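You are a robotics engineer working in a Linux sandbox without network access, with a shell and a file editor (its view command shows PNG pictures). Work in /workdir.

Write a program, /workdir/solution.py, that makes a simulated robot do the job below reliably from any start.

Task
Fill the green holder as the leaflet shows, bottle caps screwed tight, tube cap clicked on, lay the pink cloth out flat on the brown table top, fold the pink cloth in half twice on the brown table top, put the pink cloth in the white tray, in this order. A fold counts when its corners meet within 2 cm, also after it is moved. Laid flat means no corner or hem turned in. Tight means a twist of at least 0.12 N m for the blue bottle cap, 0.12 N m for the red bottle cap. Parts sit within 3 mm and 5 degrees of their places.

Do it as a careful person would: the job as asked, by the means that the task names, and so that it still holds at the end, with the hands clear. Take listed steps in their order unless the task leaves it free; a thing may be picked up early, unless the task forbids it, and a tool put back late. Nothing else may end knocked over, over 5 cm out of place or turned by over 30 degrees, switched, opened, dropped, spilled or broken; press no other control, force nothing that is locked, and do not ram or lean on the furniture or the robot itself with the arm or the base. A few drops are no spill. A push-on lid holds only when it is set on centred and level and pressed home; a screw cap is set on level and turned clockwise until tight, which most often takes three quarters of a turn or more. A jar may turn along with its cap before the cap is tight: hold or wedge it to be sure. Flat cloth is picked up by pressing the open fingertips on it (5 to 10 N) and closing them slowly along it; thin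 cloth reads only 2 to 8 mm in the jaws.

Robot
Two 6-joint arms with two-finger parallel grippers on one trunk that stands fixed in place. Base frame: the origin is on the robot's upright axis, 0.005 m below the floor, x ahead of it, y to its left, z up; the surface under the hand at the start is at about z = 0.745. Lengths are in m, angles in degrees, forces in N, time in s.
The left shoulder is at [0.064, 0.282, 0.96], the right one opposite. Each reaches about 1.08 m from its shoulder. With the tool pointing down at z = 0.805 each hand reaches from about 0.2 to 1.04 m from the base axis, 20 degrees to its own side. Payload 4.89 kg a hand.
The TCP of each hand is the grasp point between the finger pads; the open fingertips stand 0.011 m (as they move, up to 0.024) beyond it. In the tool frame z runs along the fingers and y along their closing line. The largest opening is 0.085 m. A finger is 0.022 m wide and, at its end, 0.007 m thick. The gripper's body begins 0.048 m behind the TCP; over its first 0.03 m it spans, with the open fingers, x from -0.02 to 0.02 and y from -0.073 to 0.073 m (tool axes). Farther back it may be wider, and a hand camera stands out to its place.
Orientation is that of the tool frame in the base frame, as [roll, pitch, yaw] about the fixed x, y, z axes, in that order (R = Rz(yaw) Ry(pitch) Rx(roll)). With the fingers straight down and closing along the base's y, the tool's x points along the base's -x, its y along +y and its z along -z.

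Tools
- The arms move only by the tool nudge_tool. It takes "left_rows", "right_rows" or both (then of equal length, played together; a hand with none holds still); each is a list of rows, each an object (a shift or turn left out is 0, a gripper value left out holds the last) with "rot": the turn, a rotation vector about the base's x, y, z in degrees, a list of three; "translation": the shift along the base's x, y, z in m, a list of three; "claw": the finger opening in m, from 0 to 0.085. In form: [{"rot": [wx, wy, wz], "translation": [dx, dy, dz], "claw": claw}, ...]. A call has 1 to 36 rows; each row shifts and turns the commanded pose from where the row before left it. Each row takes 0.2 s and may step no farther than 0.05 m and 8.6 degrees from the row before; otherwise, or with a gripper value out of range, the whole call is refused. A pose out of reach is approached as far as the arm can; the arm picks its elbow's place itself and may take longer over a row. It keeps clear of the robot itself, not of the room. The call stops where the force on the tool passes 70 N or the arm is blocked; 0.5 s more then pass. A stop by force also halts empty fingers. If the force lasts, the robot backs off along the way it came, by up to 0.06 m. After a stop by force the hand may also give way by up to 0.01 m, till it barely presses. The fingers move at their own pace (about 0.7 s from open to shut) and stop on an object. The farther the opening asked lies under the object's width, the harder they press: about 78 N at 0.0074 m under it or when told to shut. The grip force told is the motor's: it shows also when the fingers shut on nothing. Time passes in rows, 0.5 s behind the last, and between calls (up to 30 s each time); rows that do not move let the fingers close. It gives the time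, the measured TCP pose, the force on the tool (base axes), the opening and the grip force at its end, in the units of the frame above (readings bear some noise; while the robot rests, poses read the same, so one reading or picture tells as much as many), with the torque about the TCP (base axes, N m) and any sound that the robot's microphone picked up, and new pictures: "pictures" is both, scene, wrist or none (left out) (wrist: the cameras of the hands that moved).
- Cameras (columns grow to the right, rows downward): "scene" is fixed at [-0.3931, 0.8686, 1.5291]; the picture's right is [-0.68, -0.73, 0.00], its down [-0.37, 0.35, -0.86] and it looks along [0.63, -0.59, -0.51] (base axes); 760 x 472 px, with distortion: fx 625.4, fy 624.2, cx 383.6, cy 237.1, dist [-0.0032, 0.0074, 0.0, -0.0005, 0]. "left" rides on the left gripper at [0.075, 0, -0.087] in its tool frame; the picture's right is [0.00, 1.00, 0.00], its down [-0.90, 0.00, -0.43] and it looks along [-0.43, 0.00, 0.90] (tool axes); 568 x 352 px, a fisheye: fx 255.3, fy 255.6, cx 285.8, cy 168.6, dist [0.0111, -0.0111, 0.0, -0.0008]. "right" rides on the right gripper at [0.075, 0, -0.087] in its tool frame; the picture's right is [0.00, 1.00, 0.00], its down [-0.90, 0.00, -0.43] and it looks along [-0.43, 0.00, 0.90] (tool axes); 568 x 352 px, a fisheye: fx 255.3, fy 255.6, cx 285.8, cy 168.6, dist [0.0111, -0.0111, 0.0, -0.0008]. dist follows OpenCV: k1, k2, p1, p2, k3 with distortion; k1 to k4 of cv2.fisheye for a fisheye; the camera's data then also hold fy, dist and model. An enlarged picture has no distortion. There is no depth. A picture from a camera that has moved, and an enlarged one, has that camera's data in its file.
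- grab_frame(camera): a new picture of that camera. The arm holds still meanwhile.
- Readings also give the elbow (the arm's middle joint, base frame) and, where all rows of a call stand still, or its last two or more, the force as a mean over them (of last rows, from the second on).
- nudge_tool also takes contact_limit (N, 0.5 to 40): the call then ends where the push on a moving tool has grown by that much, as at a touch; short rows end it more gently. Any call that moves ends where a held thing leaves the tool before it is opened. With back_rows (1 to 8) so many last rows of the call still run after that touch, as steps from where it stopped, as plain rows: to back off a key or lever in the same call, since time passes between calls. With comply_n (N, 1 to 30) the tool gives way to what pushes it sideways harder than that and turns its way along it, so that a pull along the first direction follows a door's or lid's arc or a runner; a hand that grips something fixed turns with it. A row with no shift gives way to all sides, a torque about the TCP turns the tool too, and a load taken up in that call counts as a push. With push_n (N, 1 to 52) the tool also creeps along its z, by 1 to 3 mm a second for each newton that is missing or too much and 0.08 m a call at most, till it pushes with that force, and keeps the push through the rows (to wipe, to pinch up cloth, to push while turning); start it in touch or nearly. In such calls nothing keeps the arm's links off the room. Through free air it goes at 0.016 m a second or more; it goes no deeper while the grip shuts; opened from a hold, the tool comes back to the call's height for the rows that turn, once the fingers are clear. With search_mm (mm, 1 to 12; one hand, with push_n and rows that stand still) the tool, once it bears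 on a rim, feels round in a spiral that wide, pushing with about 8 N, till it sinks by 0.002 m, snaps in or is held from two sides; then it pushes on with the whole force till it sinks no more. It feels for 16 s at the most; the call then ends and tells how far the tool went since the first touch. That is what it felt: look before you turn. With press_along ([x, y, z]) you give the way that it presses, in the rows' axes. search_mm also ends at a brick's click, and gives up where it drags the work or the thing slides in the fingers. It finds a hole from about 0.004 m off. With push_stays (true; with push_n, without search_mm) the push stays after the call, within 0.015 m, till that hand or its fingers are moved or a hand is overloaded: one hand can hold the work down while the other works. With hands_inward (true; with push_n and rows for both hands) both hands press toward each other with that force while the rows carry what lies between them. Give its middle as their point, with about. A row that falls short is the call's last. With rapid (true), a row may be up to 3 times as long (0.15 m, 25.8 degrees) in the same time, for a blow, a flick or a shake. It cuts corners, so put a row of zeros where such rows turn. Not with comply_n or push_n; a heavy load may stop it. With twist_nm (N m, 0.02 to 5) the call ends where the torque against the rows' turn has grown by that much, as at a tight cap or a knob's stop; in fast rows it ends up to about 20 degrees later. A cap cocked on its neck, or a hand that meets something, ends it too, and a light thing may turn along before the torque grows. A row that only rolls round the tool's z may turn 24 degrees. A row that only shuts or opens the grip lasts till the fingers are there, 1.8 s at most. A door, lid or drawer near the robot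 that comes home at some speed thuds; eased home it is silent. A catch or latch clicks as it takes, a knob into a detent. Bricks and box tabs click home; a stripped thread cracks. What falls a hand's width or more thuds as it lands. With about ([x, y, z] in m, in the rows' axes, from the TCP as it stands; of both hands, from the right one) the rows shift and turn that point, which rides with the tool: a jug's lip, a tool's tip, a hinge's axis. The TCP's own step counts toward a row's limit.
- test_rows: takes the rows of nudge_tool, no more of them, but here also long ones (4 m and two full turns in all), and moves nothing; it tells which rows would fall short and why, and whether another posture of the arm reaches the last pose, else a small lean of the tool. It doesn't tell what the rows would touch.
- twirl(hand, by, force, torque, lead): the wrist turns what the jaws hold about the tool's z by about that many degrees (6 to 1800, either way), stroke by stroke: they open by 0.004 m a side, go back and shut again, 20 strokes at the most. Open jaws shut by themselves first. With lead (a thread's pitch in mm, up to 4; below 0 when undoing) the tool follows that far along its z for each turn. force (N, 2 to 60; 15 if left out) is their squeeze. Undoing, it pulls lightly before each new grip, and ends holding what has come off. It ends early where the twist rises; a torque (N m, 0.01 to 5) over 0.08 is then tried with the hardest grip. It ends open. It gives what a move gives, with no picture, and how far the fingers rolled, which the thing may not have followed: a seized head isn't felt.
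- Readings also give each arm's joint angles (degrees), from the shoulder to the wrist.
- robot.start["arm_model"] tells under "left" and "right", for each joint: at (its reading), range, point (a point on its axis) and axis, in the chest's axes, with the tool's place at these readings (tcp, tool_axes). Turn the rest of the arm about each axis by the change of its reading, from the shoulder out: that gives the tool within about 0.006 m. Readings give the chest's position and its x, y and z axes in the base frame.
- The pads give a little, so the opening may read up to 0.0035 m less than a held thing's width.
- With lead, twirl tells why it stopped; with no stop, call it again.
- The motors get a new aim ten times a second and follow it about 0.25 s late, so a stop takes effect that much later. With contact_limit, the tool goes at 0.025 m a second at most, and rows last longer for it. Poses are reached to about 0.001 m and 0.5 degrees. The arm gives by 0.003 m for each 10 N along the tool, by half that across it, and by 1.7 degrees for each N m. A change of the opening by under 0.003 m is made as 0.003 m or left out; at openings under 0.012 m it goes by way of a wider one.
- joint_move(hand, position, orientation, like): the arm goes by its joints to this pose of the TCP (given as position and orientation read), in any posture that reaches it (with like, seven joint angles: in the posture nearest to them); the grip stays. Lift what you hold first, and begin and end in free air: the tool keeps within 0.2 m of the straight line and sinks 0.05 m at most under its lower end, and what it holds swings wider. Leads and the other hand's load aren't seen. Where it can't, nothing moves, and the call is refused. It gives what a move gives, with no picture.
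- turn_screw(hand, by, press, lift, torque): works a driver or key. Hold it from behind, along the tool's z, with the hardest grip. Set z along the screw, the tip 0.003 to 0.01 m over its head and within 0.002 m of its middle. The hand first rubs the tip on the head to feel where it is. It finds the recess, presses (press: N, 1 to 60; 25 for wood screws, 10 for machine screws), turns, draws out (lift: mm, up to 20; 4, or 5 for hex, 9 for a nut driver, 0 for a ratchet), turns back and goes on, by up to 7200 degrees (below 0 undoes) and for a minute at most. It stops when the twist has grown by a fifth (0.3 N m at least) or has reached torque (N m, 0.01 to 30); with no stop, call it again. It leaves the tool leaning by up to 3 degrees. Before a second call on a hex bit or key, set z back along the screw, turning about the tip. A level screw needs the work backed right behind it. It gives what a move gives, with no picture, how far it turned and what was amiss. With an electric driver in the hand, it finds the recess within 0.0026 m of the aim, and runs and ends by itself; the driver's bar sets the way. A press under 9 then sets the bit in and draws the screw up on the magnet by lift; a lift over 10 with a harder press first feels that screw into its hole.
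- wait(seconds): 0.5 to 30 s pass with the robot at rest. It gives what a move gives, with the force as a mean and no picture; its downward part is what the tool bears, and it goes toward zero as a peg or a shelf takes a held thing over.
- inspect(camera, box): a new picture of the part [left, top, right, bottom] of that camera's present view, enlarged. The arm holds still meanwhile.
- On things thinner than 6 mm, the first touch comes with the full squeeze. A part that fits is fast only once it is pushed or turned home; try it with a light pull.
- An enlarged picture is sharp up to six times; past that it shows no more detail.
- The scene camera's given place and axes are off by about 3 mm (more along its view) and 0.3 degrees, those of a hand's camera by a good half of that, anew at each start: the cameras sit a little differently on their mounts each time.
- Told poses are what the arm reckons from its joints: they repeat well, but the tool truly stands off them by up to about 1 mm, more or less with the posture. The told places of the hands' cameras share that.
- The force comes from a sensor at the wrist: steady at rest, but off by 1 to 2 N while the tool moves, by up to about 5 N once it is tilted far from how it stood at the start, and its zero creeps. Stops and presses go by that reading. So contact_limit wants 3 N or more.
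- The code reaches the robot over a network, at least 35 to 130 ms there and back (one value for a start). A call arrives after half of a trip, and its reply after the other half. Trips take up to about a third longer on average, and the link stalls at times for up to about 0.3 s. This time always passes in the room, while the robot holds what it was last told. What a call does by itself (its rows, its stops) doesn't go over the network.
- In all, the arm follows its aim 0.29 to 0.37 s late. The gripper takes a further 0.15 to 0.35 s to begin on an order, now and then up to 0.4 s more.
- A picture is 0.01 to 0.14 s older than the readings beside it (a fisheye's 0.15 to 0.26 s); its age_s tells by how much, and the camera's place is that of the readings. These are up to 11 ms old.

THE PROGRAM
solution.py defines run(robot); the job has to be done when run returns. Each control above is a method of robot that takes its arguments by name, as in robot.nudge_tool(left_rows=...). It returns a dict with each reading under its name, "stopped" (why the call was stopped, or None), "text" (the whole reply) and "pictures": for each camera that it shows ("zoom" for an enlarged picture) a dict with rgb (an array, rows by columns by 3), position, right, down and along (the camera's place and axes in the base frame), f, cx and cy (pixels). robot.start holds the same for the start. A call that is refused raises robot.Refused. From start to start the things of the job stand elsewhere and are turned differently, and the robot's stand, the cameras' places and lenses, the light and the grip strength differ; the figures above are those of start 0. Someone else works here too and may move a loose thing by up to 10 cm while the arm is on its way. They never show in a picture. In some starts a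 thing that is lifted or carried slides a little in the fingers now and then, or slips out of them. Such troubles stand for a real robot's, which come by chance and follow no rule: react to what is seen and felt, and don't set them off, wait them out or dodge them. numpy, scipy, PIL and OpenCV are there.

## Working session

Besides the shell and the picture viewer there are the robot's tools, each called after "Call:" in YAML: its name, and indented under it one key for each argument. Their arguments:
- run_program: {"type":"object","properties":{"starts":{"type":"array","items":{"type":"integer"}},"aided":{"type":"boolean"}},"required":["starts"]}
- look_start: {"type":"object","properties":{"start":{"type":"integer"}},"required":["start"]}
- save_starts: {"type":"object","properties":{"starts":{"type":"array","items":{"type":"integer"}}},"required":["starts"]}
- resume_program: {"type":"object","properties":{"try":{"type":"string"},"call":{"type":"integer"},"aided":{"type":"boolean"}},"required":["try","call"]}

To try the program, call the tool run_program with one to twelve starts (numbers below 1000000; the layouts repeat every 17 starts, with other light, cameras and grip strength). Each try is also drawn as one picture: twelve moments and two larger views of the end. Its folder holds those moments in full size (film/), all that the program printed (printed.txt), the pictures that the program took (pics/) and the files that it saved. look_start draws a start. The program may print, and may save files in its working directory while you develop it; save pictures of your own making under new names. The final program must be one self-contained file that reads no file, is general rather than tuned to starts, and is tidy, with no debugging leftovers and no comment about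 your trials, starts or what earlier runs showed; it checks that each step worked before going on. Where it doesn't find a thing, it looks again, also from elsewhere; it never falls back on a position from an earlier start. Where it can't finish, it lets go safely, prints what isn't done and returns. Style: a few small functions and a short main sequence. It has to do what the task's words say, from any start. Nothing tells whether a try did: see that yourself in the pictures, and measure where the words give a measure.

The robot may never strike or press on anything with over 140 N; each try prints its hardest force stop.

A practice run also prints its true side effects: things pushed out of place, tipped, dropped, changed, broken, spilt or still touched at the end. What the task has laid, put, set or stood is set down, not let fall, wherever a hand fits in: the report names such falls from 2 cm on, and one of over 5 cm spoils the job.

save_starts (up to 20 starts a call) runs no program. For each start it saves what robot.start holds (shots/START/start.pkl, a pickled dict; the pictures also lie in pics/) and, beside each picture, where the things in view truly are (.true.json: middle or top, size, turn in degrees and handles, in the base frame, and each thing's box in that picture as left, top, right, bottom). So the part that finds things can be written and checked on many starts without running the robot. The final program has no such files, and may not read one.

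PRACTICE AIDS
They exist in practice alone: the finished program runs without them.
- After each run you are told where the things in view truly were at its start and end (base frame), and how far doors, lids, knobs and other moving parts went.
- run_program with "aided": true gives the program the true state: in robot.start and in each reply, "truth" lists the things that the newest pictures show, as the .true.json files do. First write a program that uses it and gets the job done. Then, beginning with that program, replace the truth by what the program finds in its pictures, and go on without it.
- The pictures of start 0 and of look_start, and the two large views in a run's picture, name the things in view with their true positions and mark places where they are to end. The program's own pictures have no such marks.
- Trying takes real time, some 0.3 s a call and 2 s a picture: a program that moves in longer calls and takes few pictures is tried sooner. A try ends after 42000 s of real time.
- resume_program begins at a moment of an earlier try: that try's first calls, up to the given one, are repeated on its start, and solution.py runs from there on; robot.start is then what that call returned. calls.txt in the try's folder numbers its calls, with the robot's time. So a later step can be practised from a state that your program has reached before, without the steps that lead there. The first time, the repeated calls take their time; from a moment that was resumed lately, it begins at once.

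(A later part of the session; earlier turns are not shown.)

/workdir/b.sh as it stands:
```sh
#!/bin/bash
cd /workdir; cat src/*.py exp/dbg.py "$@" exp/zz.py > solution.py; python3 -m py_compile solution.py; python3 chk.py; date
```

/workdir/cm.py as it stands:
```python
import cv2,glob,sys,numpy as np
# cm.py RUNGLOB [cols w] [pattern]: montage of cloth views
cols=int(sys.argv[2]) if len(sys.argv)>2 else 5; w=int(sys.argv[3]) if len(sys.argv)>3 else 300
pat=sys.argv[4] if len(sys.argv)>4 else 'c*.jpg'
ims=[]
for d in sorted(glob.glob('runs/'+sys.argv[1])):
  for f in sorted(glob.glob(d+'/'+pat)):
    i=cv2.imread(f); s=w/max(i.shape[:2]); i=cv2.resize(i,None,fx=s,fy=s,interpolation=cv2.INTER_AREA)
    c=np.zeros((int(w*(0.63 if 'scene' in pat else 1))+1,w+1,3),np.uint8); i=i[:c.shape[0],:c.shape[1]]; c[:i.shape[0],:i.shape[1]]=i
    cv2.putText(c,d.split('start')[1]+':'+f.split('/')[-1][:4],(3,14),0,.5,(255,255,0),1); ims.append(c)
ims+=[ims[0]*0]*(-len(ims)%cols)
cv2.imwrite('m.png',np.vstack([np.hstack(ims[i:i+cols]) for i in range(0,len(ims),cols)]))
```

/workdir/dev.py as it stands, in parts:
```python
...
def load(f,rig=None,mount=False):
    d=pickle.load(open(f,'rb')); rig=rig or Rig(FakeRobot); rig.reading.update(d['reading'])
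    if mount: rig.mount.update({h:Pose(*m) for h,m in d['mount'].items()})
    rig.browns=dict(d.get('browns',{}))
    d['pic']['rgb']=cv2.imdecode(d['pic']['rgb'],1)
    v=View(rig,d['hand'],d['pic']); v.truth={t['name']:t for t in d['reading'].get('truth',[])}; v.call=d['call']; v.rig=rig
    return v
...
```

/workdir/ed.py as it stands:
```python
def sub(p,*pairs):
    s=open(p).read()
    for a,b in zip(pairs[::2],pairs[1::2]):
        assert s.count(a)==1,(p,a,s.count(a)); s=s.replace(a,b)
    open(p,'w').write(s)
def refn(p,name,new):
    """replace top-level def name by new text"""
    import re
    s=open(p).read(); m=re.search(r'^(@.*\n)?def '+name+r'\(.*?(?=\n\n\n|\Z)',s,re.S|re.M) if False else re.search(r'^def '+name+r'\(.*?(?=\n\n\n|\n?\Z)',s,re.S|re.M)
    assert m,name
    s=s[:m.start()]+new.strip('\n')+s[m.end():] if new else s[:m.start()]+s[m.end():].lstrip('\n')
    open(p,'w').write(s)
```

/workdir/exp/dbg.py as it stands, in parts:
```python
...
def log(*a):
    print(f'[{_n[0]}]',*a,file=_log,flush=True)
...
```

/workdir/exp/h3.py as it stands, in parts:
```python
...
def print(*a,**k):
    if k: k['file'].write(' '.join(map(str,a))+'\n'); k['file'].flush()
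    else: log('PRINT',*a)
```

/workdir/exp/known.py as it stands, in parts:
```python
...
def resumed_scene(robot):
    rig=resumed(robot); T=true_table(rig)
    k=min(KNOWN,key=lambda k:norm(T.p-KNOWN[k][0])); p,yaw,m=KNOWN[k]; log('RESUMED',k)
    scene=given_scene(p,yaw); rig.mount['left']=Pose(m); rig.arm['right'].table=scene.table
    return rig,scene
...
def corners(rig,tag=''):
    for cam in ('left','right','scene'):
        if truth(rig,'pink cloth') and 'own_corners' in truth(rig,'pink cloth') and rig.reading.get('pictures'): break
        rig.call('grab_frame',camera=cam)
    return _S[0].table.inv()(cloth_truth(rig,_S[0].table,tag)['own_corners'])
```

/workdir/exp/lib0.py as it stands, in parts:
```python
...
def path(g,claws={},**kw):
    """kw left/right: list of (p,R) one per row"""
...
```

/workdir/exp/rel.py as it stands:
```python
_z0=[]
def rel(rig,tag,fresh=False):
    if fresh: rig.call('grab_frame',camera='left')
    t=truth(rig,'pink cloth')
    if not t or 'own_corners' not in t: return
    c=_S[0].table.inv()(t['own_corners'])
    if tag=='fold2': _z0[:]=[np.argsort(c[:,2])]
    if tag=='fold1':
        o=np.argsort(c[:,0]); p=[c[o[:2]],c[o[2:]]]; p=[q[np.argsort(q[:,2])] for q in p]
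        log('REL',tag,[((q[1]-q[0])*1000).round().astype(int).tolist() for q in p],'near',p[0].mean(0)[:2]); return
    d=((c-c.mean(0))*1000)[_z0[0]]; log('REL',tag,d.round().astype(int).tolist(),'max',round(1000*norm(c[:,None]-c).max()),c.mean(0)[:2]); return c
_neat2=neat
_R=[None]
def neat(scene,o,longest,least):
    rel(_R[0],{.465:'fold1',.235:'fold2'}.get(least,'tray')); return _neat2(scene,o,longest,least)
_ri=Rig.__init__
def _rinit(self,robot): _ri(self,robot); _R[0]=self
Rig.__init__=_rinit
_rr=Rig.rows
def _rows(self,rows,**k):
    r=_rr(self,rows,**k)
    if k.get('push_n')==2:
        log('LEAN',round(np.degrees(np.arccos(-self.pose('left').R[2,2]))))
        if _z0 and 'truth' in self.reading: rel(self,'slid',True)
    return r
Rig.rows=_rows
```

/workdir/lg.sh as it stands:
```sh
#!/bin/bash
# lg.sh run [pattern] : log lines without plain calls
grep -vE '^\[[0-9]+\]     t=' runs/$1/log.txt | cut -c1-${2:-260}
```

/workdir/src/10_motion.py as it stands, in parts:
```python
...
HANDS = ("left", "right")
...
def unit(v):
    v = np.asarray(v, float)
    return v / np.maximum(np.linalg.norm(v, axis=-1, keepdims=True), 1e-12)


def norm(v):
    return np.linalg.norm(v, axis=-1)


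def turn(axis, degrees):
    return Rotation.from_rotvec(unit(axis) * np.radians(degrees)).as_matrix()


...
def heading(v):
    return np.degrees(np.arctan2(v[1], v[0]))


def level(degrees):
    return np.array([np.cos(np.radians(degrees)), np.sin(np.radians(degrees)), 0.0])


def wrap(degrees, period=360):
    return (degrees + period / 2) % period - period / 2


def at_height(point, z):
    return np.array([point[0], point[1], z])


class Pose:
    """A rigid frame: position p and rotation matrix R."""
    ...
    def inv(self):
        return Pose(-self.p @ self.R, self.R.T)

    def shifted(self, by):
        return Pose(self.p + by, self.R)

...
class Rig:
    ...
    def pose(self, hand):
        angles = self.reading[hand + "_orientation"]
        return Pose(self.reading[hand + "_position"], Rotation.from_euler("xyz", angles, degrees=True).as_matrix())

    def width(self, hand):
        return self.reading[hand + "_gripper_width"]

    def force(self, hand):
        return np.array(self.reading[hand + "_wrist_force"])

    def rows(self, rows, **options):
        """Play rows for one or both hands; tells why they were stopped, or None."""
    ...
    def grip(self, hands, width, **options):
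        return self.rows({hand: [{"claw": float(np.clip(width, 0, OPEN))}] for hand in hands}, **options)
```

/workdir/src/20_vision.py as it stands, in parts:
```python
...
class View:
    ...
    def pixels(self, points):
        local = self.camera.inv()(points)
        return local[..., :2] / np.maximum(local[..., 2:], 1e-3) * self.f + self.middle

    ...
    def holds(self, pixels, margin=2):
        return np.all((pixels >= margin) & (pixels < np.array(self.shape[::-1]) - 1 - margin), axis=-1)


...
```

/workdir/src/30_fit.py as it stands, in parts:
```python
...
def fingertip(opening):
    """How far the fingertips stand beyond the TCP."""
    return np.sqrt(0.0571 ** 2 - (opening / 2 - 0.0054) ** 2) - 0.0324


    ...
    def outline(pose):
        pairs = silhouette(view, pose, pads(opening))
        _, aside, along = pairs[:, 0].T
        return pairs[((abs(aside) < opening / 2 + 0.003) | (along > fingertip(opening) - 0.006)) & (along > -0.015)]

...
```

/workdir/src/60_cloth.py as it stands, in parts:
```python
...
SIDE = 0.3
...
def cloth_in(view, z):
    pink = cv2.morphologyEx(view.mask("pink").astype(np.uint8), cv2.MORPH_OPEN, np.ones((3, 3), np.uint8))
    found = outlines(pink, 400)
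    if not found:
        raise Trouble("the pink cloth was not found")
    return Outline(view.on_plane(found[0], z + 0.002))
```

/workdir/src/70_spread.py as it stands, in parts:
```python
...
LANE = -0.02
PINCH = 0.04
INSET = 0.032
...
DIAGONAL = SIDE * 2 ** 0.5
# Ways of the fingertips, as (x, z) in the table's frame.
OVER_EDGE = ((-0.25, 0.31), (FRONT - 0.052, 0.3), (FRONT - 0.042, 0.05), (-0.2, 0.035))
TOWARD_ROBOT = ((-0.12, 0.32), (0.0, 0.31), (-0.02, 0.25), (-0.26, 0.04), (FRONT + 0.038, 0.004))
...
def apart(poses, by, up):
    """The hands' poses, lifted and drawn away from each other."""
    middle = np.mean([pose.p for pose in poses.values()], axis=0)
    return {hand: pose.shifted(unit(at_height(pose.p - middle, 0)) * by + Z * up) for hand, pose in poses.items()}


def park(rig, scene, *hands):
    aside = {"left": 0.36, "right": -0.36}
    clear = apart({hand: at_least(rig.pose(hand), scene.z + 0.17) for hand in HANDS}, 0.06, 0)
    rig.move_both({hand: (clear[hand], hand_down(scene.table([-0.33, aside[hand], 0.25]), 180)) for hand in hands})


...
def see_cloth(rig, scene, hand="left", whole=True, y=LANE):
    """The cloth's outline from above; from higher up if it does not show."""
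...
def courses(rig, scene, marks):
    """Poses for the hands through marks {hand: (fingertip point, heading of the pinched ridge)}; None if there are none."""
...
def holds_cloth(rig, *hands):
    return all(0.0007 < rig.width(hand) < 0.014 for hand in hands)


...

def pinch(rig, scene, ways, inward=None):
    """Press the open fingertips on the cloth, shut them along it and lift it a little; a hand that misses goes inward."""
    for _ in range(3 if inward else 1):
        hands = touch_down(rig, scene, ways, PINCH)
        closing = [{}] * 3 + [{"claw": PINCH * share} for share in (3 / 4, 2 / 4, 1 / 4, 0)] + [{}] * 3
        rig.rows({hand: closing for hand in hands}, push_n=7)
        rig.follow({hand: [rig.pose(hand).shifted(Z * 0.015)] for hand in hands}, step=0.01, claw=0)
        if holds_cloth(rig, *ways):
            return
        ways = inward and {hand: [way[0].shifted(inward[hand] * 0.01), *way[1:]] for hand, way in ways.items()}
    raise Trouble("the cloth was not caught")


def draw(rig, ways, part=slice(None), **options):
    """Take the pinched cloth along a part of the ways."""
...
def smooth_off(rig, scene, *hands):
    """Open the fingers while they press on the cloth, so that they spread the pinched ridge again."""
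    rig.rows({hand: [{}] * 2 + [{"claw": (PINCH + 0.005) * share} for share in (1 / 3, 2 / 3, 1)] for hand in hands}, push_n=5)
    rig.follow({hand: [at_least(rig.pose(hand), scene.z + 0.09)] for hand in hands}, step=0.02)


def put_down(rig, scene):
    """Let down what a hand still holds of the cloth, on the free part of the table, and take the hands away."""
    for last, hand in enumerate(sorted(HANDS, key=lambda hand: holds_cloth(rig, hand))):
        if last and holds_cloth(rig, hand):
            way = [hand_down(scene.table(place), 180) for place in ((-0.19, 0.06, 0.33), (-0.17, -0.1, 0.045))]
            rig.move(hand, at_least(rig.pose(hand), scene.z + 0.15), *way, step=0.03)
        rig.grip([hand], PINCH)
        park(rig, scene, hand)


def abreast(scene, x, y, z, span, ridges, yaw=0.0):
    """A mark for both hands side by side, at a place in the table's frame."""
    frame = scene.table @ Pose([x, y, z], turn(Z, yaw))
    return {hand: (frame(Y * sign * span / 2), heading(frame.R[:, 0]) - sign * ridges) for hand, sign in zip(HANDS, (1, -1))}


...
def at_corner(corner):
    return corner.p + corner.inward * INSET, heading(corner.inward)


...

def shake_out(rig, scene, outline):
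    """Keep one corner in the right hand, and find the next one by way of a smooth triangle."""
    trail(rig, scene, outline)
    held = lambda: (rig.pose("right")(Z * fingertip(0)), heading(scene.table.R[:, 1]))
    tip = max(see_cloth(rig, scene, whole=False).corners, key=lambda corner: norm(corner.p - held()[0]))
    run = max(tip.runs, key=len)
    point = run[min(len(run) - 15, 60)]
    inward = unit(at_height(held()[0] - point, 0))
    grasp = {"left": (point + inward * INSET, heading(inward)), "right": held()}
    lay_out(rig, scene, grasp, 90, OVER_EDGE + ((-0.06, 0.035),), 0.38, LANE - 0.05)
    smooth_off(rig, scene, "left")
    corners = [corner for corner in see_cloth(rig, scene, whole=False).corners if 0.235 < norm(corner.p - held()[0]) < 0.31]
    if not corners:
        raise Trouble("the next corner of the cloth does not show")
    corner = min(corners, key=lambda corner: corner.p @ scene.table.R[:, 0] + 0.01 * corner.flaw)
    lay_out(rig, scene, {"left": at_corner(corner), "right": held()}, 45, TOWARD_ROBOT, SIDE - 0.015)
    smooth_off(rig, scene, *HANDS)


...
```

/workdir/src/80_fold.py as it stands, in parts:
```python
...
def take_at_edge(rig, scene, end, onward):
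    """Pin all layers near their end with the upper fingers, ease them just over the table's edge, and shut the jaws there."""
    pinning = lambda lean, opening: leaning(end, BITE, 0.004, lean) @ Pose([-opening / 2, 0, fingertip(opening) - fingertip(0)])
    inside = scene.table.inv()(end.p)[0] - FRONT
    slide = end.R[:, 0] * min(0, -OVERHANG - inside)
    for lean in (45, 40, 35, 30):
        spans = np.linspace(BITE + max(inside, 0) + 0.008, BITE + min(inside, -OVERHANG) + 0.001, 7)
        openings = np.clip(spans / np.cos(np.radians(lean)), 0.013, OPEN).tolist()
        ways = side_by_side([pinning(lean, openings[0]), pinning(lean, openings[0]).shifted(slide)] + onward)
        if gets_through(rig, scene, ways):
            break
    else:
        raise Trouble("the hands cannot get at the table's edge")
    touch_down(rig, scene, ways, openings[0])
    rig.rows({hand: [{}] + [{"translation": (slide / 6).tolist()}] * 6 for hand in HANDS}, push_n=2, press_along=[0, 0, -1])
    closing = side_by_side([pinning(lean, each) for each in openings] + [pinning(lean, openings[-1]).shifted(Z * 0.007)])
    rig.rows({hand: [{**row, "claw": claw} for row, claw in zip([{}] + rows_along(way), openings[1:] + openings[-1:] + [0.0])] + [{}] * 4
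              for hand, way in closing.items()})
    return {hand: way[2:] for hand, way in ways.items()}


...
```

View /workdir/m.png

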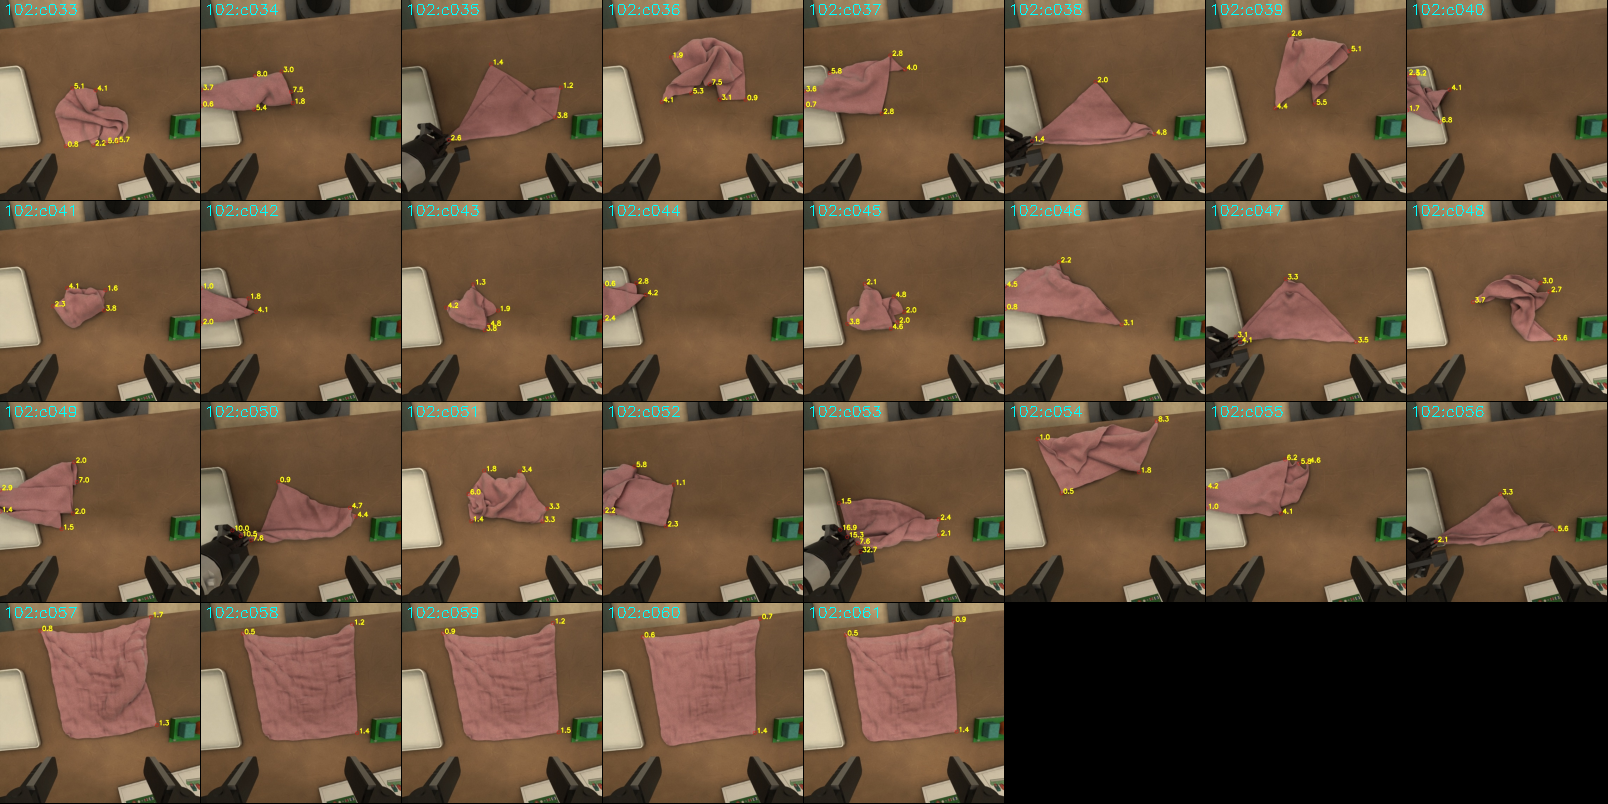

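```bash
cd /workdir && cat ed.py && python3 - <<'EOF'
from ed import *
p='src/70_spread.py'
sub(p,'''def pinch(rig, scene, ways, inward=None):''','''def squeeze(rig, hands):
    """Ease and shut again those jaws that have stalled short of their full force."""
    for _ in range(3):
        weak = [hand for hand in hands if rig.reading[hand + "_grip_force"] < 28]
        if weak:
            rig.rows({hand: [{"claw": max(0.0035, rig.width(hand) + 0.001)}, {"claw": 0.0}] for hand in weak})


def pinch(rig, scene, ways, inward=None):''',
'''        rig.rows({hand: closing for hand in hands}, push_n=7)
''','''        rig.rows({hand: closing for hand in hands}, push_n=7)
        squeeze(rig, hands)
''',
'((-0.19, 0.06, 0.33), (-0.17, -0.1, 0.045))','((-0.21, 0.14, 0.36), (-0.19, -0.17, 0.045))',
'"""Let down what a hand still holds of the cloth, on the free part of the table, and take the hands away."""','"""Trail what a hand still holds of the cloth onto the free part of the table, and take the hands away."""')
refn(p,'lay_out','''def laying_marks(scene, grasp, ridges, places, span, y):
    """From a grasp up to the first place with the cloth slack, and then through all places with the hands a span apart."""
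    left, right = (scene.table.inv()(grasp[hand][0]) for hand in HANDS)
    slack, (x, z) = min(norm(left - right), span) - 0.035, places[0]
    halfway = abreast(scene, *((left + right)[:2] / 4 + (x / 2, y / 2)), 0.17, slack, ridges, wrap(heading(left - right) - 90) / 2)
    return [grasp, halfway, abreast(scene, x, y, z, slack, ridges)] + [abreast(scene, x, y, z, span, ridges) for x, z in places]


def lay_out(rig, scene, grasp, ridges, places, span, y=LANE):
    """Lift the cloth by two points, pull it taut between them and draw it through places onto the table."""
    for twists in sorted(itertools.product(*([0] if holds_cloth(rig, hand) else [0, 30, -30, 60, -60] for hand in HANDS)), key=norm):
        twisted = {hand: (grasp[hand][0], grasp[hand][1] + twist) for hand, twist in zip(HANDS, twists)}
        ways = courses(rig, scene, laying_marks(scene, twisted, ridges, places, span, y))
        if ways:
            break
    pinch(rig, scene, ways, {hand: level(ridge) for hand, (_, ridge) in grasp.items()})
    draw(rig, ways, slice(1, 3))
    draw(rig, ways, slice(3, 4), step=0.004, contact_limit=4)
    short = {hand: rig.pose(hand).p - way[3].p + unit(way[2].p - way[3].p) * 0.001 for hand, way in ways.items()}
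    draw(rig, {hand: [pose.shifted(short[hand]) for pose in way] for hand, way in ways.items()}, slice(4, None), step=0.03)
''')
refn(p,'trail','''def held_point(rig, scene):
    return rig.pose("right")(Z * fingertip(0)), heading(scene.table.R[:, 1])


def trail(rig, scene, corners):
    """Hang the cloth from the right hand by one of some corners and trail it sideways onto the table; gives its far tip."""
    park(rig, scene, "left")
    along, ways = heading(scene.table.R[:, 1]), None
    for corner in corners:
        point, ridge = at_corner(corner)
        marks = [(point, ridge), (at_height(point, scene.z + 0.15), along + wrap(ridge - along) / 2)]
        ways = courses(rig, scene, [{"right": mark} for mark in marks + [(scene.table(place), along) for place in TRAILING]])
        if ways:
            break
    pinch(rig, scene, ways, ways and {"right": corner.inward})
    draw(rig, ways, slice(1, 3))
    rig.rows({"right": [{"translation": [0, 0, dz]} for dz in (-0.06, 0.06) * 2] + [{}] * 3}, rapid=True)
    draw(rig, ways, slice(3, None), step=0.03)
    return max(see_cloth(rig, scene, whole=False).corners, key=lambda corner: norm(corner.p - held_point(rig, scene)[0]))
''')
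refn(p,'shake_out','''def shake_out(rig, scene, outline):
    """Keep one corner in the right hand, and find the next one by way of a smooth triangle."""
    tip = trail(rig, scene, outline.corners)
    if norm(tip.p - held_point(rig, scene)[0]) < 0.27:
        rig.grip(["right"], PINCH)
        tip = trail(rig, scene, [tip])
    run = max(tip.runs, key=len)
    point = run[min(len(run) - 15, 60)]
    inward = unit(at_height(held_point(rig, scene)[0] - point, 0))
    grasp = {"left": (point + inward * INSET, heading(inward)), "right": held_point(rig, scene)}
    lay_out(rig, scene, grasp, 90, OVER_EDGE + ((-0.06, 0.035),), 0.38, LANE - 0.05)
    smooth_off(rig, scene, "left")
    held = held_point(rig, scene)
    corner = min(see_cloth(rig, scene, whole=False).corners,
                 key=lambda corner: corner.p @ scene.table.R[:, 0] + 0.01 * corner.flaw + max(0.03, abs(norm(corner.p - held[0]) - 0.27)))
    lay_out(rig, scene, {"left": at_corner(corner), "right": held}, 45, TOWARD_ROBOT, SIDE - 0.015)
    smooth_off(rig, scene, *HANDS)
''')
sub(p,'''# Ways of the fingertips, as (x, z) in the table's frame.
''','''# Ways of the fingertips in the table's frame, as (x, y, z) or (x, z).
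TRAILING = ((-0.21, 0.07, 0.43), (-0.205, -0.04, 0.345), (-0.18, -0.35, 0.04))
''')
sub('src/80_fold.py','''              for hand, way in closing.items()})
''','''              for hand, way in closing.items()})
    squeeze(rig, HANDS)
''')
EOF
./b.sh exp/k0.py exp/c0.py exp/h1.py exp/rel.py exp/cap.py; cat exp/k0.py | head -40
```

```text
def sub(p,*pairs):
    s=open(p).read()
    for a,b in zip(pairs[::2],pairs[1::2]):
        assert s.count(a)==1,(p,a,s.count(a)); s=s.replace(a,b)
    open(p,'w').write(s)
def refn(p,name,new):
    """replace top-level def name by new text"""
    import re
    s=open(p).read(); m=re.search(r'^(@.*\n)?def '+name+r'\(.*?(?=\n\n\n|\Z)',s,re.S|re.M) if False else re.search(r'^def '+name+r'\(.*?(?=\n\n\n|\n?\Z)',s,re.S|re.M)
    assert m,name
    s=s[:m.start()]+new.strip('\n')+s[m.end():] if new else s[:m.start()]+s[m.end():].lstrip('\n')
    open(p,'w').write(s)
UNUSEDM ['force']
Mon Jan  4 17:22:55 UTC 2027
NAMES={'cleaner bottle':'cleaner dropper bottle','anti-static bottle':'anti-static dropper bottle','block':'teal polishing block','blower':'orange dust blower','tube':'purple swab tube','brush':'yellow dusting brush','blue cap':'blue bottle cap','red cap':'red bottle cap','tube cap':'white tube cap'}
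def ps(p): return f"{np.round(p.p*1000,1).tolist()} z{np.round(p.R[:,2],3).tolist()} yaw{heading(p.R[:,0]):.1f}" if p else None
_tfit=Thing.fit
def _tf(self,view,pose,freedom,*a,**kw):
    r=_tfit(self,view,pose,freedom,*a,**kw)
    if freedom!=ANY_PLACE: log('  FIT',self.name,'v',view.id,f'{r[1]:.2f}','d',np.round((r[0].p-pose.p)*1000,1),np.round(rotvec(r[0].R@pose.R.T),1))
    return r
Thing.fit=_tf
_fh=fit_holder
def fit_holder(view,pose,*a,**kw):
    r=_fh(view,pose,*a,**kw); log('  FIT holder v',view.id,f'{r[1]:.2f}','d',np.round((r[0].p-pose.p)*1000,1)); return r
_plan=plan
def plan(rig,scene,thing,ways,goals):
    t=time.process_time(); r=_plan(rig,scene,thing,ways,goals)
    if r:
        g,goal=r; a,b=thing.pose@g.tool,goal@g.tool
        log('PLAN',thing.name,ps(thing.pose),f'w{g.width:.3f} o{g.opening:.3f}','take',ps(a),f'{room_for(rig,scene,thing,a,g.opening):.4f}','put',ps(b),f'{room_for(rig,scene,thing,b,g.width+.008):.4f}',f'{time.process_time()-t:.1f}s')
    return r
def tr(rig,thing,tag=''):
    t=truth(rig,NAMES[thing.name])
    log('TRUE',tag,thing.name,t and (t['centre'],t['yaw'],t['tilt'],t['foot_top_z']),'mine',thing.pose and (thing.pose(Z*thing.height/2),ps(thing.pose)))
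_lu=line_up
def line_up(rig,scene,thing,goal):
    r=_lu(rig,scene,thing,goal); rig.call('grab_frame',camera='left'); t=truth(rig,NAMES[thing.name])
    if t: log('INHAND',thing.name,'true-mine',np.round((t['centre']-thing.pose(Z*thing.height/2))*1000,1),'tilt',t['tilt'],'yaw',t['yaw'],'w',rig.width('left'))
    return r

_tt=feel
def feel(*a):
    r=_tt(*a); log('TOP',round(r*1000,1)); return r
_lh=lower_home
def lower_home(rig,thing,goal,slack):
    try: _lh(rig,thing,goal,slack)
    finally: log('SEAT',thing.name,np.round((thing.pose.p-goal.p)*1000,1),'F',rig.force('left'))
_cal=calibrate
def calibrate(rig,h):
    r=_cal(rig,h); log('CAL',h,r,rig.mount[h].p); return r
_pr=print
def print(*a,**k):
    if not k: log('PRINT',*a)
```

```bash
cd /workdir && cat t_blunt.py; ls *.py | tr '\n' ' '; cat off.py 2>/dev/null | head -40
```

```text
from dev import *
import re
def missing(self,tip):
    outward=unit(at_height(tip-self.centre,0)); near=self.points[(self.points-tip)@outward>-0.015]
    return np.ptp(near@np.cross(Z,outward))/2-0.015
for d in sorted(glob.glob('runs/'+sys.argv[1])):
    L=open(d+'/log.txt').read(); m=re.search(r'TABLE (\[.*?\]) (\S+)',L)
    T=Pose(eval(m[1]),turn(Z,float(m[2]))); out=[]
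    for k,a in re.findall(r'OUTLINE v (\d+) area (\S+)',L):
        if float(a)<.86 or len(out)>7: continue
        v=load(f'{d}/view{int(k):03d}.pkl',mount=True); o=cloth_in(v,T.p[2]); tips=np.concatenate(list(o.tips(T).values()))
        out.append(f"v{k}:{o.open:.2f}/{len(o.whole_edges())}e{[round(1000*missing(o,t)) for t in tips]}".replace(' ',''))
    print(d[5:],*out)
chk.py cm.py colstat.py crop.py cs.py cz.py dev.py ed.py hues.py lm.py meas2.py meas3.py meas_holder.py miss.py mont.py sh.py show.py solution.py t1.py t2.py t3.py t4.py t5.py t6.py t7.py t8.py t9.py t_blunt.py t_grip.py t_reach.py tabs.py truth.py 
```

```bash
cd /workdir && cat dev.py && cat > t_rank.py <<'EOF'
from dev import *
import re,pickle,os
cache=pickle.load(open('rank.pkl','rb')) if os.path.exists('rank.pkl') else {}
for d in sorted(sum((glob.glob('runs/'+g) for g in sys.argv[1:]),[])):
    L=open(d+'/log.txt').read(); m=re.search(r'TABLE (\[.*?\]) (\S+)',L)
    T=Pose(eval(m[1]),turn(Z,float(m[2])))
    for mm in re.finditer(r'OUTLINE v (\d+) area (\S+).*\n\[\d+\] CLOTH +(\[\[.*\]\]).*\n\[\d+\] (>> \w+)?',L):
        k,a,C,nx=mm.groups()
        if float(a)>.6 or (d,k) in cache: continue
        v=load(f'{d}/view{int(k):03d}.pkl',mount=True); o=cloth_in(v,T.p[2])
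        cache[d,k]=dict(nx=nx,C=np.array(eval(C)),centre=T.inv()(o.centre),area=o.open,cs=[(T.inv()(c.p),c.flaw,c.angle,c.blunt,[len(r) for r in c.runs],bool(v.holds(v.pixels(c.p),12))) for c in o.corners])
pickle.dump(cache,open('rank.pkl','wb'))
for name,sel in (('shake starts',lambda e:e['nx']=='>> shake_out'),('others',lambda e:e['nx']!='>> shake_out')):
  for w in (0,10,20,40,80,1000):
    ok=[]
    for k,e in cache.items():
        cs=[c for c in e['cs'] if c[5] and (name!='others' or c[0][1]>-.2)]
        if not sel(e) or not cs: continue
        c=min(cs,key=lambda c:c[1]-w*norm((c[0]-e['centre'])[:2]))
        ok.append(norm((e['C']-c[0])[:,:2]).min()<.015)
    print(name,w,sum(ok),len(ok),''.join('.x'[not o] for o in ok))
EOF
python3 t_rank.py '047_*' '063_*' '078_*'
```

```text
import glob,pickle,sys
for _f in sorted(glob.glob('/workdir/src/*.py')): exec(compile(open(_f).read(),_f,'exec'))
np.set_printoptions(precision=4,suppress=True,linewidth=200)
_start=pickle.load(open('/workdir/shots/0/start.pkl','rb'))
class FakeRobot: start=_start
def load(f,rig=None,mount=False):
    d=pickle.load(open(f,'rb')); rig=rig or Rig(FakeRobot); rig.reading.update(d['reading'])
    if mount: rig.mount.update({h:Pose(*m) for h,m in d['mount'].items()})
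    rig.browns=dict(d.get('browns',{}))
    d['pic']['rgb']=cv2.imdecode(d['pic']['rgb'],1)
    v=View(rig,d['hand'],d['pic']); v.truth={t['name']:t for t in d['reading'].get('truth',[])}; v.call=d['call']; v.rig=rig
    return v
def bgr(v): return np.ascontiguousarray(v.rgb[...,::-1]).astype(np.uint8)
PAL=np.array([[60,90,120],[255,255,255],[200,160,255],[0,255,255],[0,128,255],[0,0,255],[200,0,150],[255,0,0],[160,160,0],[0,200,0],[0,0,0]],np.uint8)
def montage(ims,cols,out,w=None):
    if w: ims=[cv2.resize(i,(w,w*i.shape[0]//i.shape[1]),interpolation=cv2.INTER_AREA) for i in ims]
    ims=ims+[np.zeros_like(ims[0])]*(-len(ims)%cols)
    cv2.imwrite(out,np.vstack([np.hstack(ims[i:i+cols]) for i in range(0,len(ims),cols)]))
shake starts 0 34 55 .........x.x.....xx.xxx...xxx...xxxx..xxx..x....x..x.x.
shake starts 10 32 55 .........x.x.....xxxxxxx..xxx...xxxx..xxx..x....x..x.x.
shake starts 20 32 55 .........x.x.....xxxxxxx..xxx...xxxx..xxx..x....x..x.x.
shake starts 40 33 55 .........x.x......xxxxxx..xxx...xxxx..xxx.......xx.x.x.
shake starts 80 33 55 .........x.x......xxxxxx..xxx...xxxx..xxx.......xx.x.x.
shake starts 1000 31 55 ....x..x.x.x...x..xxxxxxx..xx.x.x.xxxxx...........x.xx.
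others 0 87 146 x.x......xx...x.x....xx..xxx.xxxx..x.....x.xx.x.x...xxx...xxxx........xx.x..xxx....x....xx.x.x..xxx.xxx....xx..xx......x...x.x.....xx..x..x...xxx.
others 10 88 146 x........xx...x.x....xx..xxx.xxxx..x.....x.xx.x.x...xxx...xxxx........xx.x..xxxx...x....xx.x.x..xxx.xxx....xx..xx......x...x.x......x..x..x...xxx.
others 20 90 146 x........xx...x.x....xx..xxx.xxxx..x.....x.xx.x.x...xxx...xxxx........xx.x..xxxx...x....xx.x.x..xxx.xx.....x...xx......x...x.x......x..x..x...xxx.
others 40 90 146 x........xx...x.x...xxx..xxx.xxxx..x.....x.xx.x.x...xxx...xxxxx.......xx.x..xxxx...x....xxxx.x..xxx..x.....x...xx......x...x.x......x..x..x...x...
others 80 88 146 x........xx...x.x...xxx..xxx.xxxx..xx.....xxx.x.xx..xxx...xxxx........xx.x..xxxx...x..x.xxxx.x..xxx..x.....x...xx......x...x........x..x..x...x..x
others 1000 86 146 x.....xx.xx..xx.x....xx...xxxxxx...xx.....xxx.x.xx..xxx...xxxx.......xxx.x..xxxx........xxxxxx....x..x...xxx..xxx......x...x........x..x..x...x..x
```

```bash
cd /workdir && python3 - <<'EOF'
from ed import *
p='src/70_spread.py'
sub(p,'''        rig.grip(["right"], PINCH)
        tip = trail(rig, scene, [tip])
''','''        put_down(rig, scene)
        tip = trail(rig, scene, sorted(see_cloth(rig, scene).corners, key=lambda corner: -corner.p @ scene.table.R[:, 1]))
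''')
EOF
cat > exp/i6.py <<'EOF'
def run(robot):
    rig,scene=resumed_scene(robot); park(rig,scene,'right'); o=see_cloth(rig,scene)
    c=o.corners[0]; c.p=c.p+c.inward*0.15
    shake_out(rig,scene,o); park(rig,scene,'right'); see_cloth(rig,scene)
EOF
./b.sh exp/k0.py exp/c0.py exp/h1.py exp/res.py exp/known.py exp/i6.py
```

```text
UNUSEDM ['force']
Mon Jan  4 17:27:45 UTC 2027
```

Call:
resume_program:
  try: "runs/047_start10"
  call: 224
  aided: true

```text
start 10: the program ran to its end; ended at 726 s after 47 calls; force stops 0; side effects: wk cloth is still touched; picture: runs/081_start10/film.png
truly, at the start (base frame, m): cleaner dropper bottle middle [0.646, 0.278, 0.777], turned -122.0 degrees; anti-static dropper bottle middle [0.571, 0.332, 0.777], turned -171.0 degrees; yellow dusting brush middle [0.522, 0.293, 0.744], turned 90.0 degrees; purple swab tube middle [0.527, 0.206, 0.773], turned 81.0 degrees; orange dust blower middle [0.648, -0.017, 0.783], turned -34.0 degrees; teal polishing block middle [0.588, 0.444, 0.763], turned 143.0 degrees; blue bottle cap middle [0.576, 0.174, 0.748], turned -175.0 degrees; red bottle cap middle [0.555, 0.037, 0.748], turned -148.0 degrees; white tube cap middle [0.656, 0.124, 0.745], turned 1.0 degrees; pink cloth middle [0.658, -0.137, 0.753], its own corners [[0.667, -0.08, 0.738], [0.727, -0.158, 0.738], [0.715, -0.253, 0.738], [0.602, -0.123, 0.742]], 29% lying open; brown table top top [0.774, -0.081, 0.737], turned -93.0 degrees; tray top [0.607, -0.403, 0.741], turned -93.0 degrees; white tray middle [0.607, -0.403, 0.747], turned -93.0 degrees; wiping kit leaflet middle [0.914, 0.103, 0.869], turned -92.0 degrees
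truly, at the end (base frame, m): cleaner dropper bottle middle [0.734, 0.335, 0.781], turned -91.0 degrees; anti-static dropper bottle middle [0.732, 0.289, 0.781], turned -92.0 degrees; yellow dusting brush middle [0.73, 0.255, 0.798], turned 103.0 degrees; purple swab tube middle [0.729, 0.225, 0.777], turned 21.0 degrees; orange dust blower middle [0.727, 0.183, 0.787], turned -68.0 degrees; teal polishing block middle [0.724, 0.136, 0.767], turned 87.0 degrees; blue bottle cap middle [0.734, 0.335, 0.815], turned -70.0 degrees; red bottle cap middle [0.732, 0.289, 0.815], turned -32.0 degrees; white tube cap middle [0.729, 0.225, 0.811], turned -61.0 degrees; pink cloth middle [0.677, -0.132, 0.754], its own corners [[0.692, -0.263, 0.767], [0.548, -0.164, 0.75], [0.643, -0.217, 0.738], [0.61, -0.057, 0.749]], 28% lying open; brown table top top [0.774, -0.081, 0.737], turned -93.0 degrees; tray top [0.607, -0.409, 0.741], turned -92.0 degrees; white tray middle [0.607, -0.409, 0.747], turned -92.0 degrees; wiping kit leaflet middle [0.914, 0.103, 0.869], turned -92.0 degrees
```

```bash
cd /workdir && ./lg.sh runs/081_start10 200 | tail -30; grep '^\[[0-9]*\]     ' runs/081_start10/log.txt | tail -12 | cut -c1-330;  python3 cm.py '081_start10' 6 260
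```

```text
[32]     t=690.2 w=227 nudge  l:[0.6718, -0.0933, 1.0177] [179.9, -8.5, -179.9] F[-0.4, 0.7, -0.5] T[-0.08, -0.02, 0.0] w0.0846 g0.0 
[35]     t=694.2 w=240 nudge  l:[0.5905, -0.2698, 0.793] [-179.8, 0.0, 84.4] F[-0.4, 0.7, -0.2] T[-0.07, -0.04, 0.0] w0.0402 g0.1 
[36]     t=696.1 w=249 nudge {'contact_limit': 8} l:[0.5909, -0.2684, 0.7672] [179.8, -0.1, 84.3] F[0.2, 2.4, 7.3] T[-0.06, 0.24, -0.07] w0.0402 g1.1 
[37]     t=704.7 w=295 nudge {'push_n': 7} l:[0.5906, -0.2689, 0.7672] [179.7, 0.5, 84.2] F[-0.3, 0.2, 6.4] T[-0.09, 0.02, 0.01] w0.0035 g15.0 
[38]     t=707.0 w=310 nudge  l:[0.5908, -0.2688, 0.7687] [179.8, 0.6, 84.2] F[0.6, 1.8, 0.6] T[-0.14, 0.03, 0.01] w0.0031 g55.0 
[39]     t=708.2 w=318 nudge  l:[0.5897, -0.2684, 0.7782] [179.7, -0.1, 84.2] F[-0.2, 0.2, -1.1] T[-0.07, 0.0, -0.01] w0.0027 g54.8 
[40]     t=710.5 w=329 nudge  l:[0.5224, -0.0772, 1.0705] [-179.8, 0.0, 87.1] F[0.1, 0.3, -1.5] T[-0.02, 0.03, -0.03] w0.0027 g54.8 r:[0.515, -0.2, 1.07] [-180.0, 0.3, -93.3] F[0.5, -0.1, 0.0] T[0.0, 0.05, -0.04] w0.0023 g54.3 
[41]     t=712.8 w=342 nudge {'contact_limit': 4} l:[0.5241, -0.0535, 1.0699] [-179.8, 0.0, 87.1] F[0.3, -1.5, -0.9] T[-0.09, 0.08, -0.02] w0.0027 g54.3 r:[0.5142, -0.2221, 1.0698] [-179.9, 0.2, -92.8] F[0.3, 1.8, -0.2] T[0.05, 0.04, -0.01] w0.0023 g54.8 ["stopped in row 9 (left hand): the force on the tool changed by as much as
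[42]     t=718.6 w=376 nudge  l:[0.7133, -0.0647, 0.7958] [-180.0, 0.1, 87.0] F[0.0, -1.0, -1.2] T[-0.07, 0.03, -0.02] w0.0027 g54.7 r:[0.7047, -0.2314, 0.7957] [179.8, 0.0, -92.9] F[0.3, 1.0, -0.1] T[0.06, 0.03, -0.02] w0.0023 g54.4 
[43]     t=721.3 w=389 nudge {'push_n': 5} l:[0.7132, -0.0646, 0.7852] [-180.0, 0.1, 87.0] F[-0.1, -0.4, -0.7] T[0.06, 0.0, -0.01] w0.0449 g0.1 
[44]     t=722.6 w=394 nudge  l:[0.7132, -0.0647, 0.8262] [-180.0, 0.1, 87.0] F[0.2, 0.7, -1.3] T[-0.08, 0.05, -0.02] w0.0449 g0.2 
[45]     t=726.2 w=406 nudge  l:[0.6727, -0.0926, 1.0184] [180.0, -8.5, -179.9] F[-0.6, 0.2, -1.9] T[-0.01, -0.02, -0.01] w0.0846 g0.1 grep: runs/runs/081_start10/log.txt: No such file or directory
```

View /workdir/m.png

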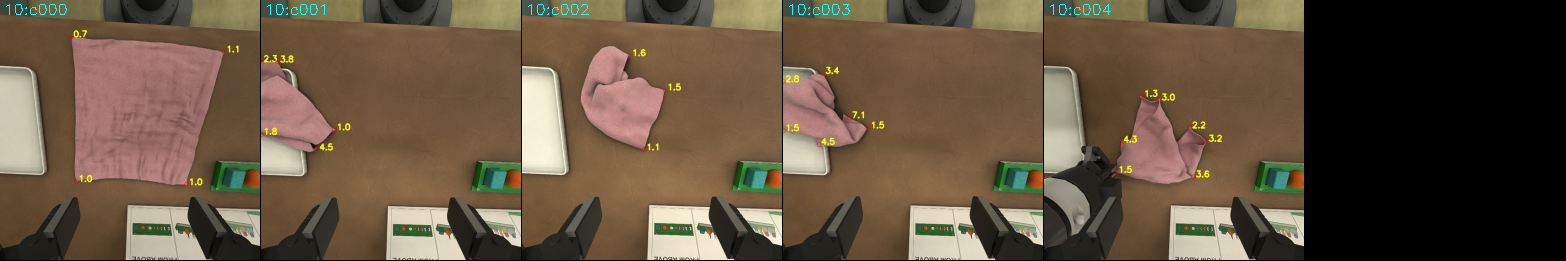

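```bash
cd /workdir && ./lg.sh 081_start10 230 | tail -32; grep '^\[[12][0-9]\]     ' runs/081_start10/log.txt | cut -c1-150 | sed -n 1,20p
```

```text
[46] NOGO hand gap
[46] NOGO hand gap
[46] NOGO hand gap
[46] PINCH []
[46] CRASH Traceback (most recent call last):
  File "solution.py", line 1925, in run
    try: _run(robot)
         ~~~~^^^^^^^
  File "solution.py", line 1922, in run
    shake_out(rig,scene,o); park(rig,scene,'right'); see_cloth(rig,scene)
    ~~~~~~~~~^^^^^^^^^^^^^
  File "solution.py", line 1851, in g
    log('>>',name); return f(*a,**k)
                           ~^^^^^^^^
  File "solution.py", line 1485, in shake_out
    lay_out(rig, scene, {"left": at_corner(corner), "right": held}, 45, TOWARD_ROBOT, SIDE - 0.015)
    ~~~~~~~^^^^^^^^^^^^^^^^^^^^^^^^^^^^^^^^^^^^^^^^^^^^^^^^^^^^^^^^^^^^^^^^^^^^^^^^^^^^^^^^^^^^^^^^
  File "solution.py", line 1851, in g
    log('>>',name); return f(*a,**k)
                           ~^^^^^^^^
  File "solution.py", line 1429, in lay_out
    pinch(rig, scene, ways, {hand: level(ridge) for hand, (_, ridge) in grasp.items()})
    ~~~~~^^^^^^^^^^^^^^^^^^^^^^^^^^^^^^^^^^^^^^^^^^^^^^^^^^^^^^^^^^^^^^^^^^^^^^^^^^^^^^
  File "solution.py", line 1856, in pinch
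    try: _pinch(rig,scene,ways,*a,**k)
         ~~~~~~^^^^^^^^^^^^^^^^^^^^^^^
  File "solution.py", line 1372, in pinch
    hands = touch_down(rig, scene, ways, PINCH)
  File "solution.py", line 1353, in touch_down
    raise Trouble("the hands cannot get at the cloth")
<run_path>.Trouble: the hands cannot get at the cloth

[10]     t=621.9 w=48 nudge  r:[0.5661, -0.0008, 1.1906] [-179.7, -0.1, -93.0] F[0.4, -0.2, -0.2] T[-0.01, 0.05, -0.03] w0.0016 g54.6 
[11]     t=624.1 w=52 nudge {'rapid': True} r:[0.5662, -0.0006, 1.1907] [-179.7, -0.1, -93.0] F[0.3, 0.2, 0.0] T[-0.05, 0.06, -0.06] w0.0016 g54.9 
[12]     t=628.8 w=67 nudge  r:[0.5742, -0.4216, 0.8012] [179.8, -0.2, -92.5] F[0.4, 0.0, 0.4] T[-0.03, 0.06, -0.05] w0.0016 g54.9 
[13]     t=631.8 w=74 nudge  l:[0.6724, -0.0933, 1.0201] [-179.9, -8.4, 179.7] F[-0.1, -0.3, -0.5] T[0.06, 0.04, -0.03] w0.0846 g0.1 
[15]     t=633.6 w=79 nudge  l:[0.6725, -0.0931, 1.02] [-179.9, -8.4, 179.7] F[0.1, -0.3, -0.7] T[0.05, 0.06, -0.03] w0.0398 g0.2 
[16]     t=636.6 w=87 nudge  l:[0.4606, 0.295, 0.9851] [-179.9, -0.2, -179.8] F[0.0, -0.2, 0.0] T[0.05, 0.01, -0.01] w0.0398 g0.0 
[17]     t=644.5 w=107 nudge  r:[0.5738, -0.2415, 0.7807] [-180.0, -0.1, -179.8] F[0.3, 0.7, 0.4] T[-0.08, 0.03, 0.08] w0.0016 g54.5 
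[18]     t=645.8 w=110 nudge  r:[0.5738, -0.2414, 0.7806] [-180.0, -0.1, -179.8] F[0.2, 0.3, 0.6] T[-0.07, 0.02, 0.02] w0.041 g0.0 
[19]     t=648.2 w=113 nudge  r:[0.4251, -0.4234, 0.9863] [179.9, 0.4, 179.8] F[0.4, -0.1, 0.0] T[-0.01, 0.07, -0.01] w0.041 g0.0 
[20]     t=651.1 w=114 nudge  l:[0.6726, -0.0923, 1.018] [179.9, -8.3, -179.9] F[-0.4, 0.2, -1.3] T[-0.02, 0.0, 0.0] w0.0846 g0.1 
[22]     t=654.2 w=119 nudge  l:[0.4608, 0.2962, 0.986] [-179.7, 0.2, -180.0] F[0.3, 0.1, -0.5] T[0.01, 0.06, -0.01] w0.0846 g0.1 
[24]     t=657.2 w=120 nudge  r:[0.5541, -0.0954, 0.7927] [-179.6, 0.1, 122.4] F[0.4, -0.4, -0.1] T[0.05, 0.06, -0.01] w0.041 g0.0 
[25]     t=659.2 w=124 nudge {'contact_limit': 8} r:[0.5545, -0.0957, 0.7636] [179.9, 0.1, 122.4] F[0.4, -0.3, 1.5] T[-0.01, 0.06, 0.01] w0.041 g0.2 
[26]     t=672.5 w=168 nudge {'push_n': 7} r:[0.5549, -0.0953, 0.7628] [179.4, 0.1, 122.5] F[-0.1, -0.5, 7.3] T[-0.05, 0.09, 0.02] w0.0031 g21.5 
[27]     t=674.7 w=175 nudge  r:[0.5548, -0.0953, 0.7631] [179.5, 0.1, 122.5] F[0.2, 0.0, 3.3] T[-0.03, 0.09, 0.03] w0.0023 g54.8 
[28]     t=675.8 w=178 nudge  r:[0.5545, -0.0952, 0.7753] [179.5, 0.1, 122.5] F[0.5, -0.3, -0.3] T[0.03, 0.07, 0.01] w0.0023 g54.5 
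[29]     t=680.4 w=195 nudge  r:[0.5659, -0.0011, 1.1909] [-179.9, -0.5, -93.2] F[0.2, -0.1, -0.4] T[0.0, 0.04, -0.07] w0.0023 g54.8 
```

```bash
cd /workdir && ./lg.sh 081_start10 260 | grep -v NOGO | head -16; python3 - <<'EOF'
import cv2,numpy as np
a=[cv2.imread(f'/workdir/runs/081_start10/c00{i}.jpg') for i in (2,3)]
cv2.imwrite('/workdir/m.png',np.hstack([cv2.resize(i,(560,560)) for i in a]))
EOF
```

```text
[0] RESUMED 10
[3] OUTLINE v 0 area 0.932 edges [0.3, 0.305, 0.287, 0.278] [([-0.321, -0.147], 84, 2.9, [297, 303]), ([-0.022, -0.154], 80, 2.8, [280, 297]), ([-0.027, 0.124], 96, 0.1, [286, 278]), ([-0.311, 0.157], 93, 1.7, [302, 287])]
[3] CLOTH  [[-0.306, 0.155, 0.002], [-0.025, 0.122, 0.005], [-0.025, -0.15, 0.005], [-0.316, -0.141, 0.002]] 0.92 0.747
[3] >> shake_out
[9] PINCH [('right', 0.0016, 55.2, 0.6, -24, 0)]
[14] OUTLINE v 1 area 0.2 edges [] [([-0.148, -0.15], 90, 0.8, [136, 60]), ([-0.13, -0.319], 100, 1.1, [114, 144]), ([-0.275, -0.291], 101, 1.3, [145, 32]), ([-0.276, -0.258], 115, 0.6, [32, 39]), ([-0.1, -0.194], 59, 2.7, [21, 22])]
[14] CLOTH  [[-0.266, -0.239, 0.032], [-0.143, -0.148, 0.006], [-0.106, -0.191, 0.007], [-0.203, -0.273, 0.011]] 0.27 0.794
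[21] OUTLINE v 2 area 0.255 edges [] [([-0.106, -0.039], 90, 2.4, [133, 142]), ([-0.235, 0.001], 90, 1.8, [32, 132]), ([-0.294, -0.075], 88, 1.2, [49, 27])]
[21] CLOTH  [[-0.231, -0.002, 0.002], [-0.149, -0.053, 0.003], [-0.208, -0.083, 0.002], [-0.288, -0.075, 0.002]] 0.25 0.787
[28] PINCH [('right', 0.0023, 54.5, 0.7, 78, 0)]
[33] OUTLINE v 3 area 0.193 edges [] [([-0.152, -0.126], 84, 3.4, [58, 46]), ([-0.137, -0.321], 92, 2.6, [72, 98]), ([-0.237, -0.302], 109, 1.4, [97, 53]), ([-0.256, -0.216], 108, 2.7, [31, 46]), ([-0.109, -0.243], 124, 0.9, [99, 21])]
[33] CLOTH  [[-0.191, -0.381, 0.036], [-0.181, -0.218, 0.002], [-0.203, -0.312, 0.009], [-0.177, -0.175, 0.013]] 0.21 0.816
[33] >> lay_out
[39] PINCH [('left', 0.0027, 54.8, 1.1, 52, 0), ('right', 0.0023, 55.2, 0.5, -102, 0)]
[41] TAUT 0.169 1.8
[46] OUTLINE v 4 area 0.29 edges [] [([-0.218, -0.096], 81, 0.5, [100, 27]), ([-0.045, -0.16], 90, 0.2, [144, 21]), ([-0.158, 0.013], 99, 1.0, [40, 50]), ([-0.213, -0.057], 104, 1.6, [21, 97]), ([-0.131, 0.054], 112, 2.0, [51, 89])]
```

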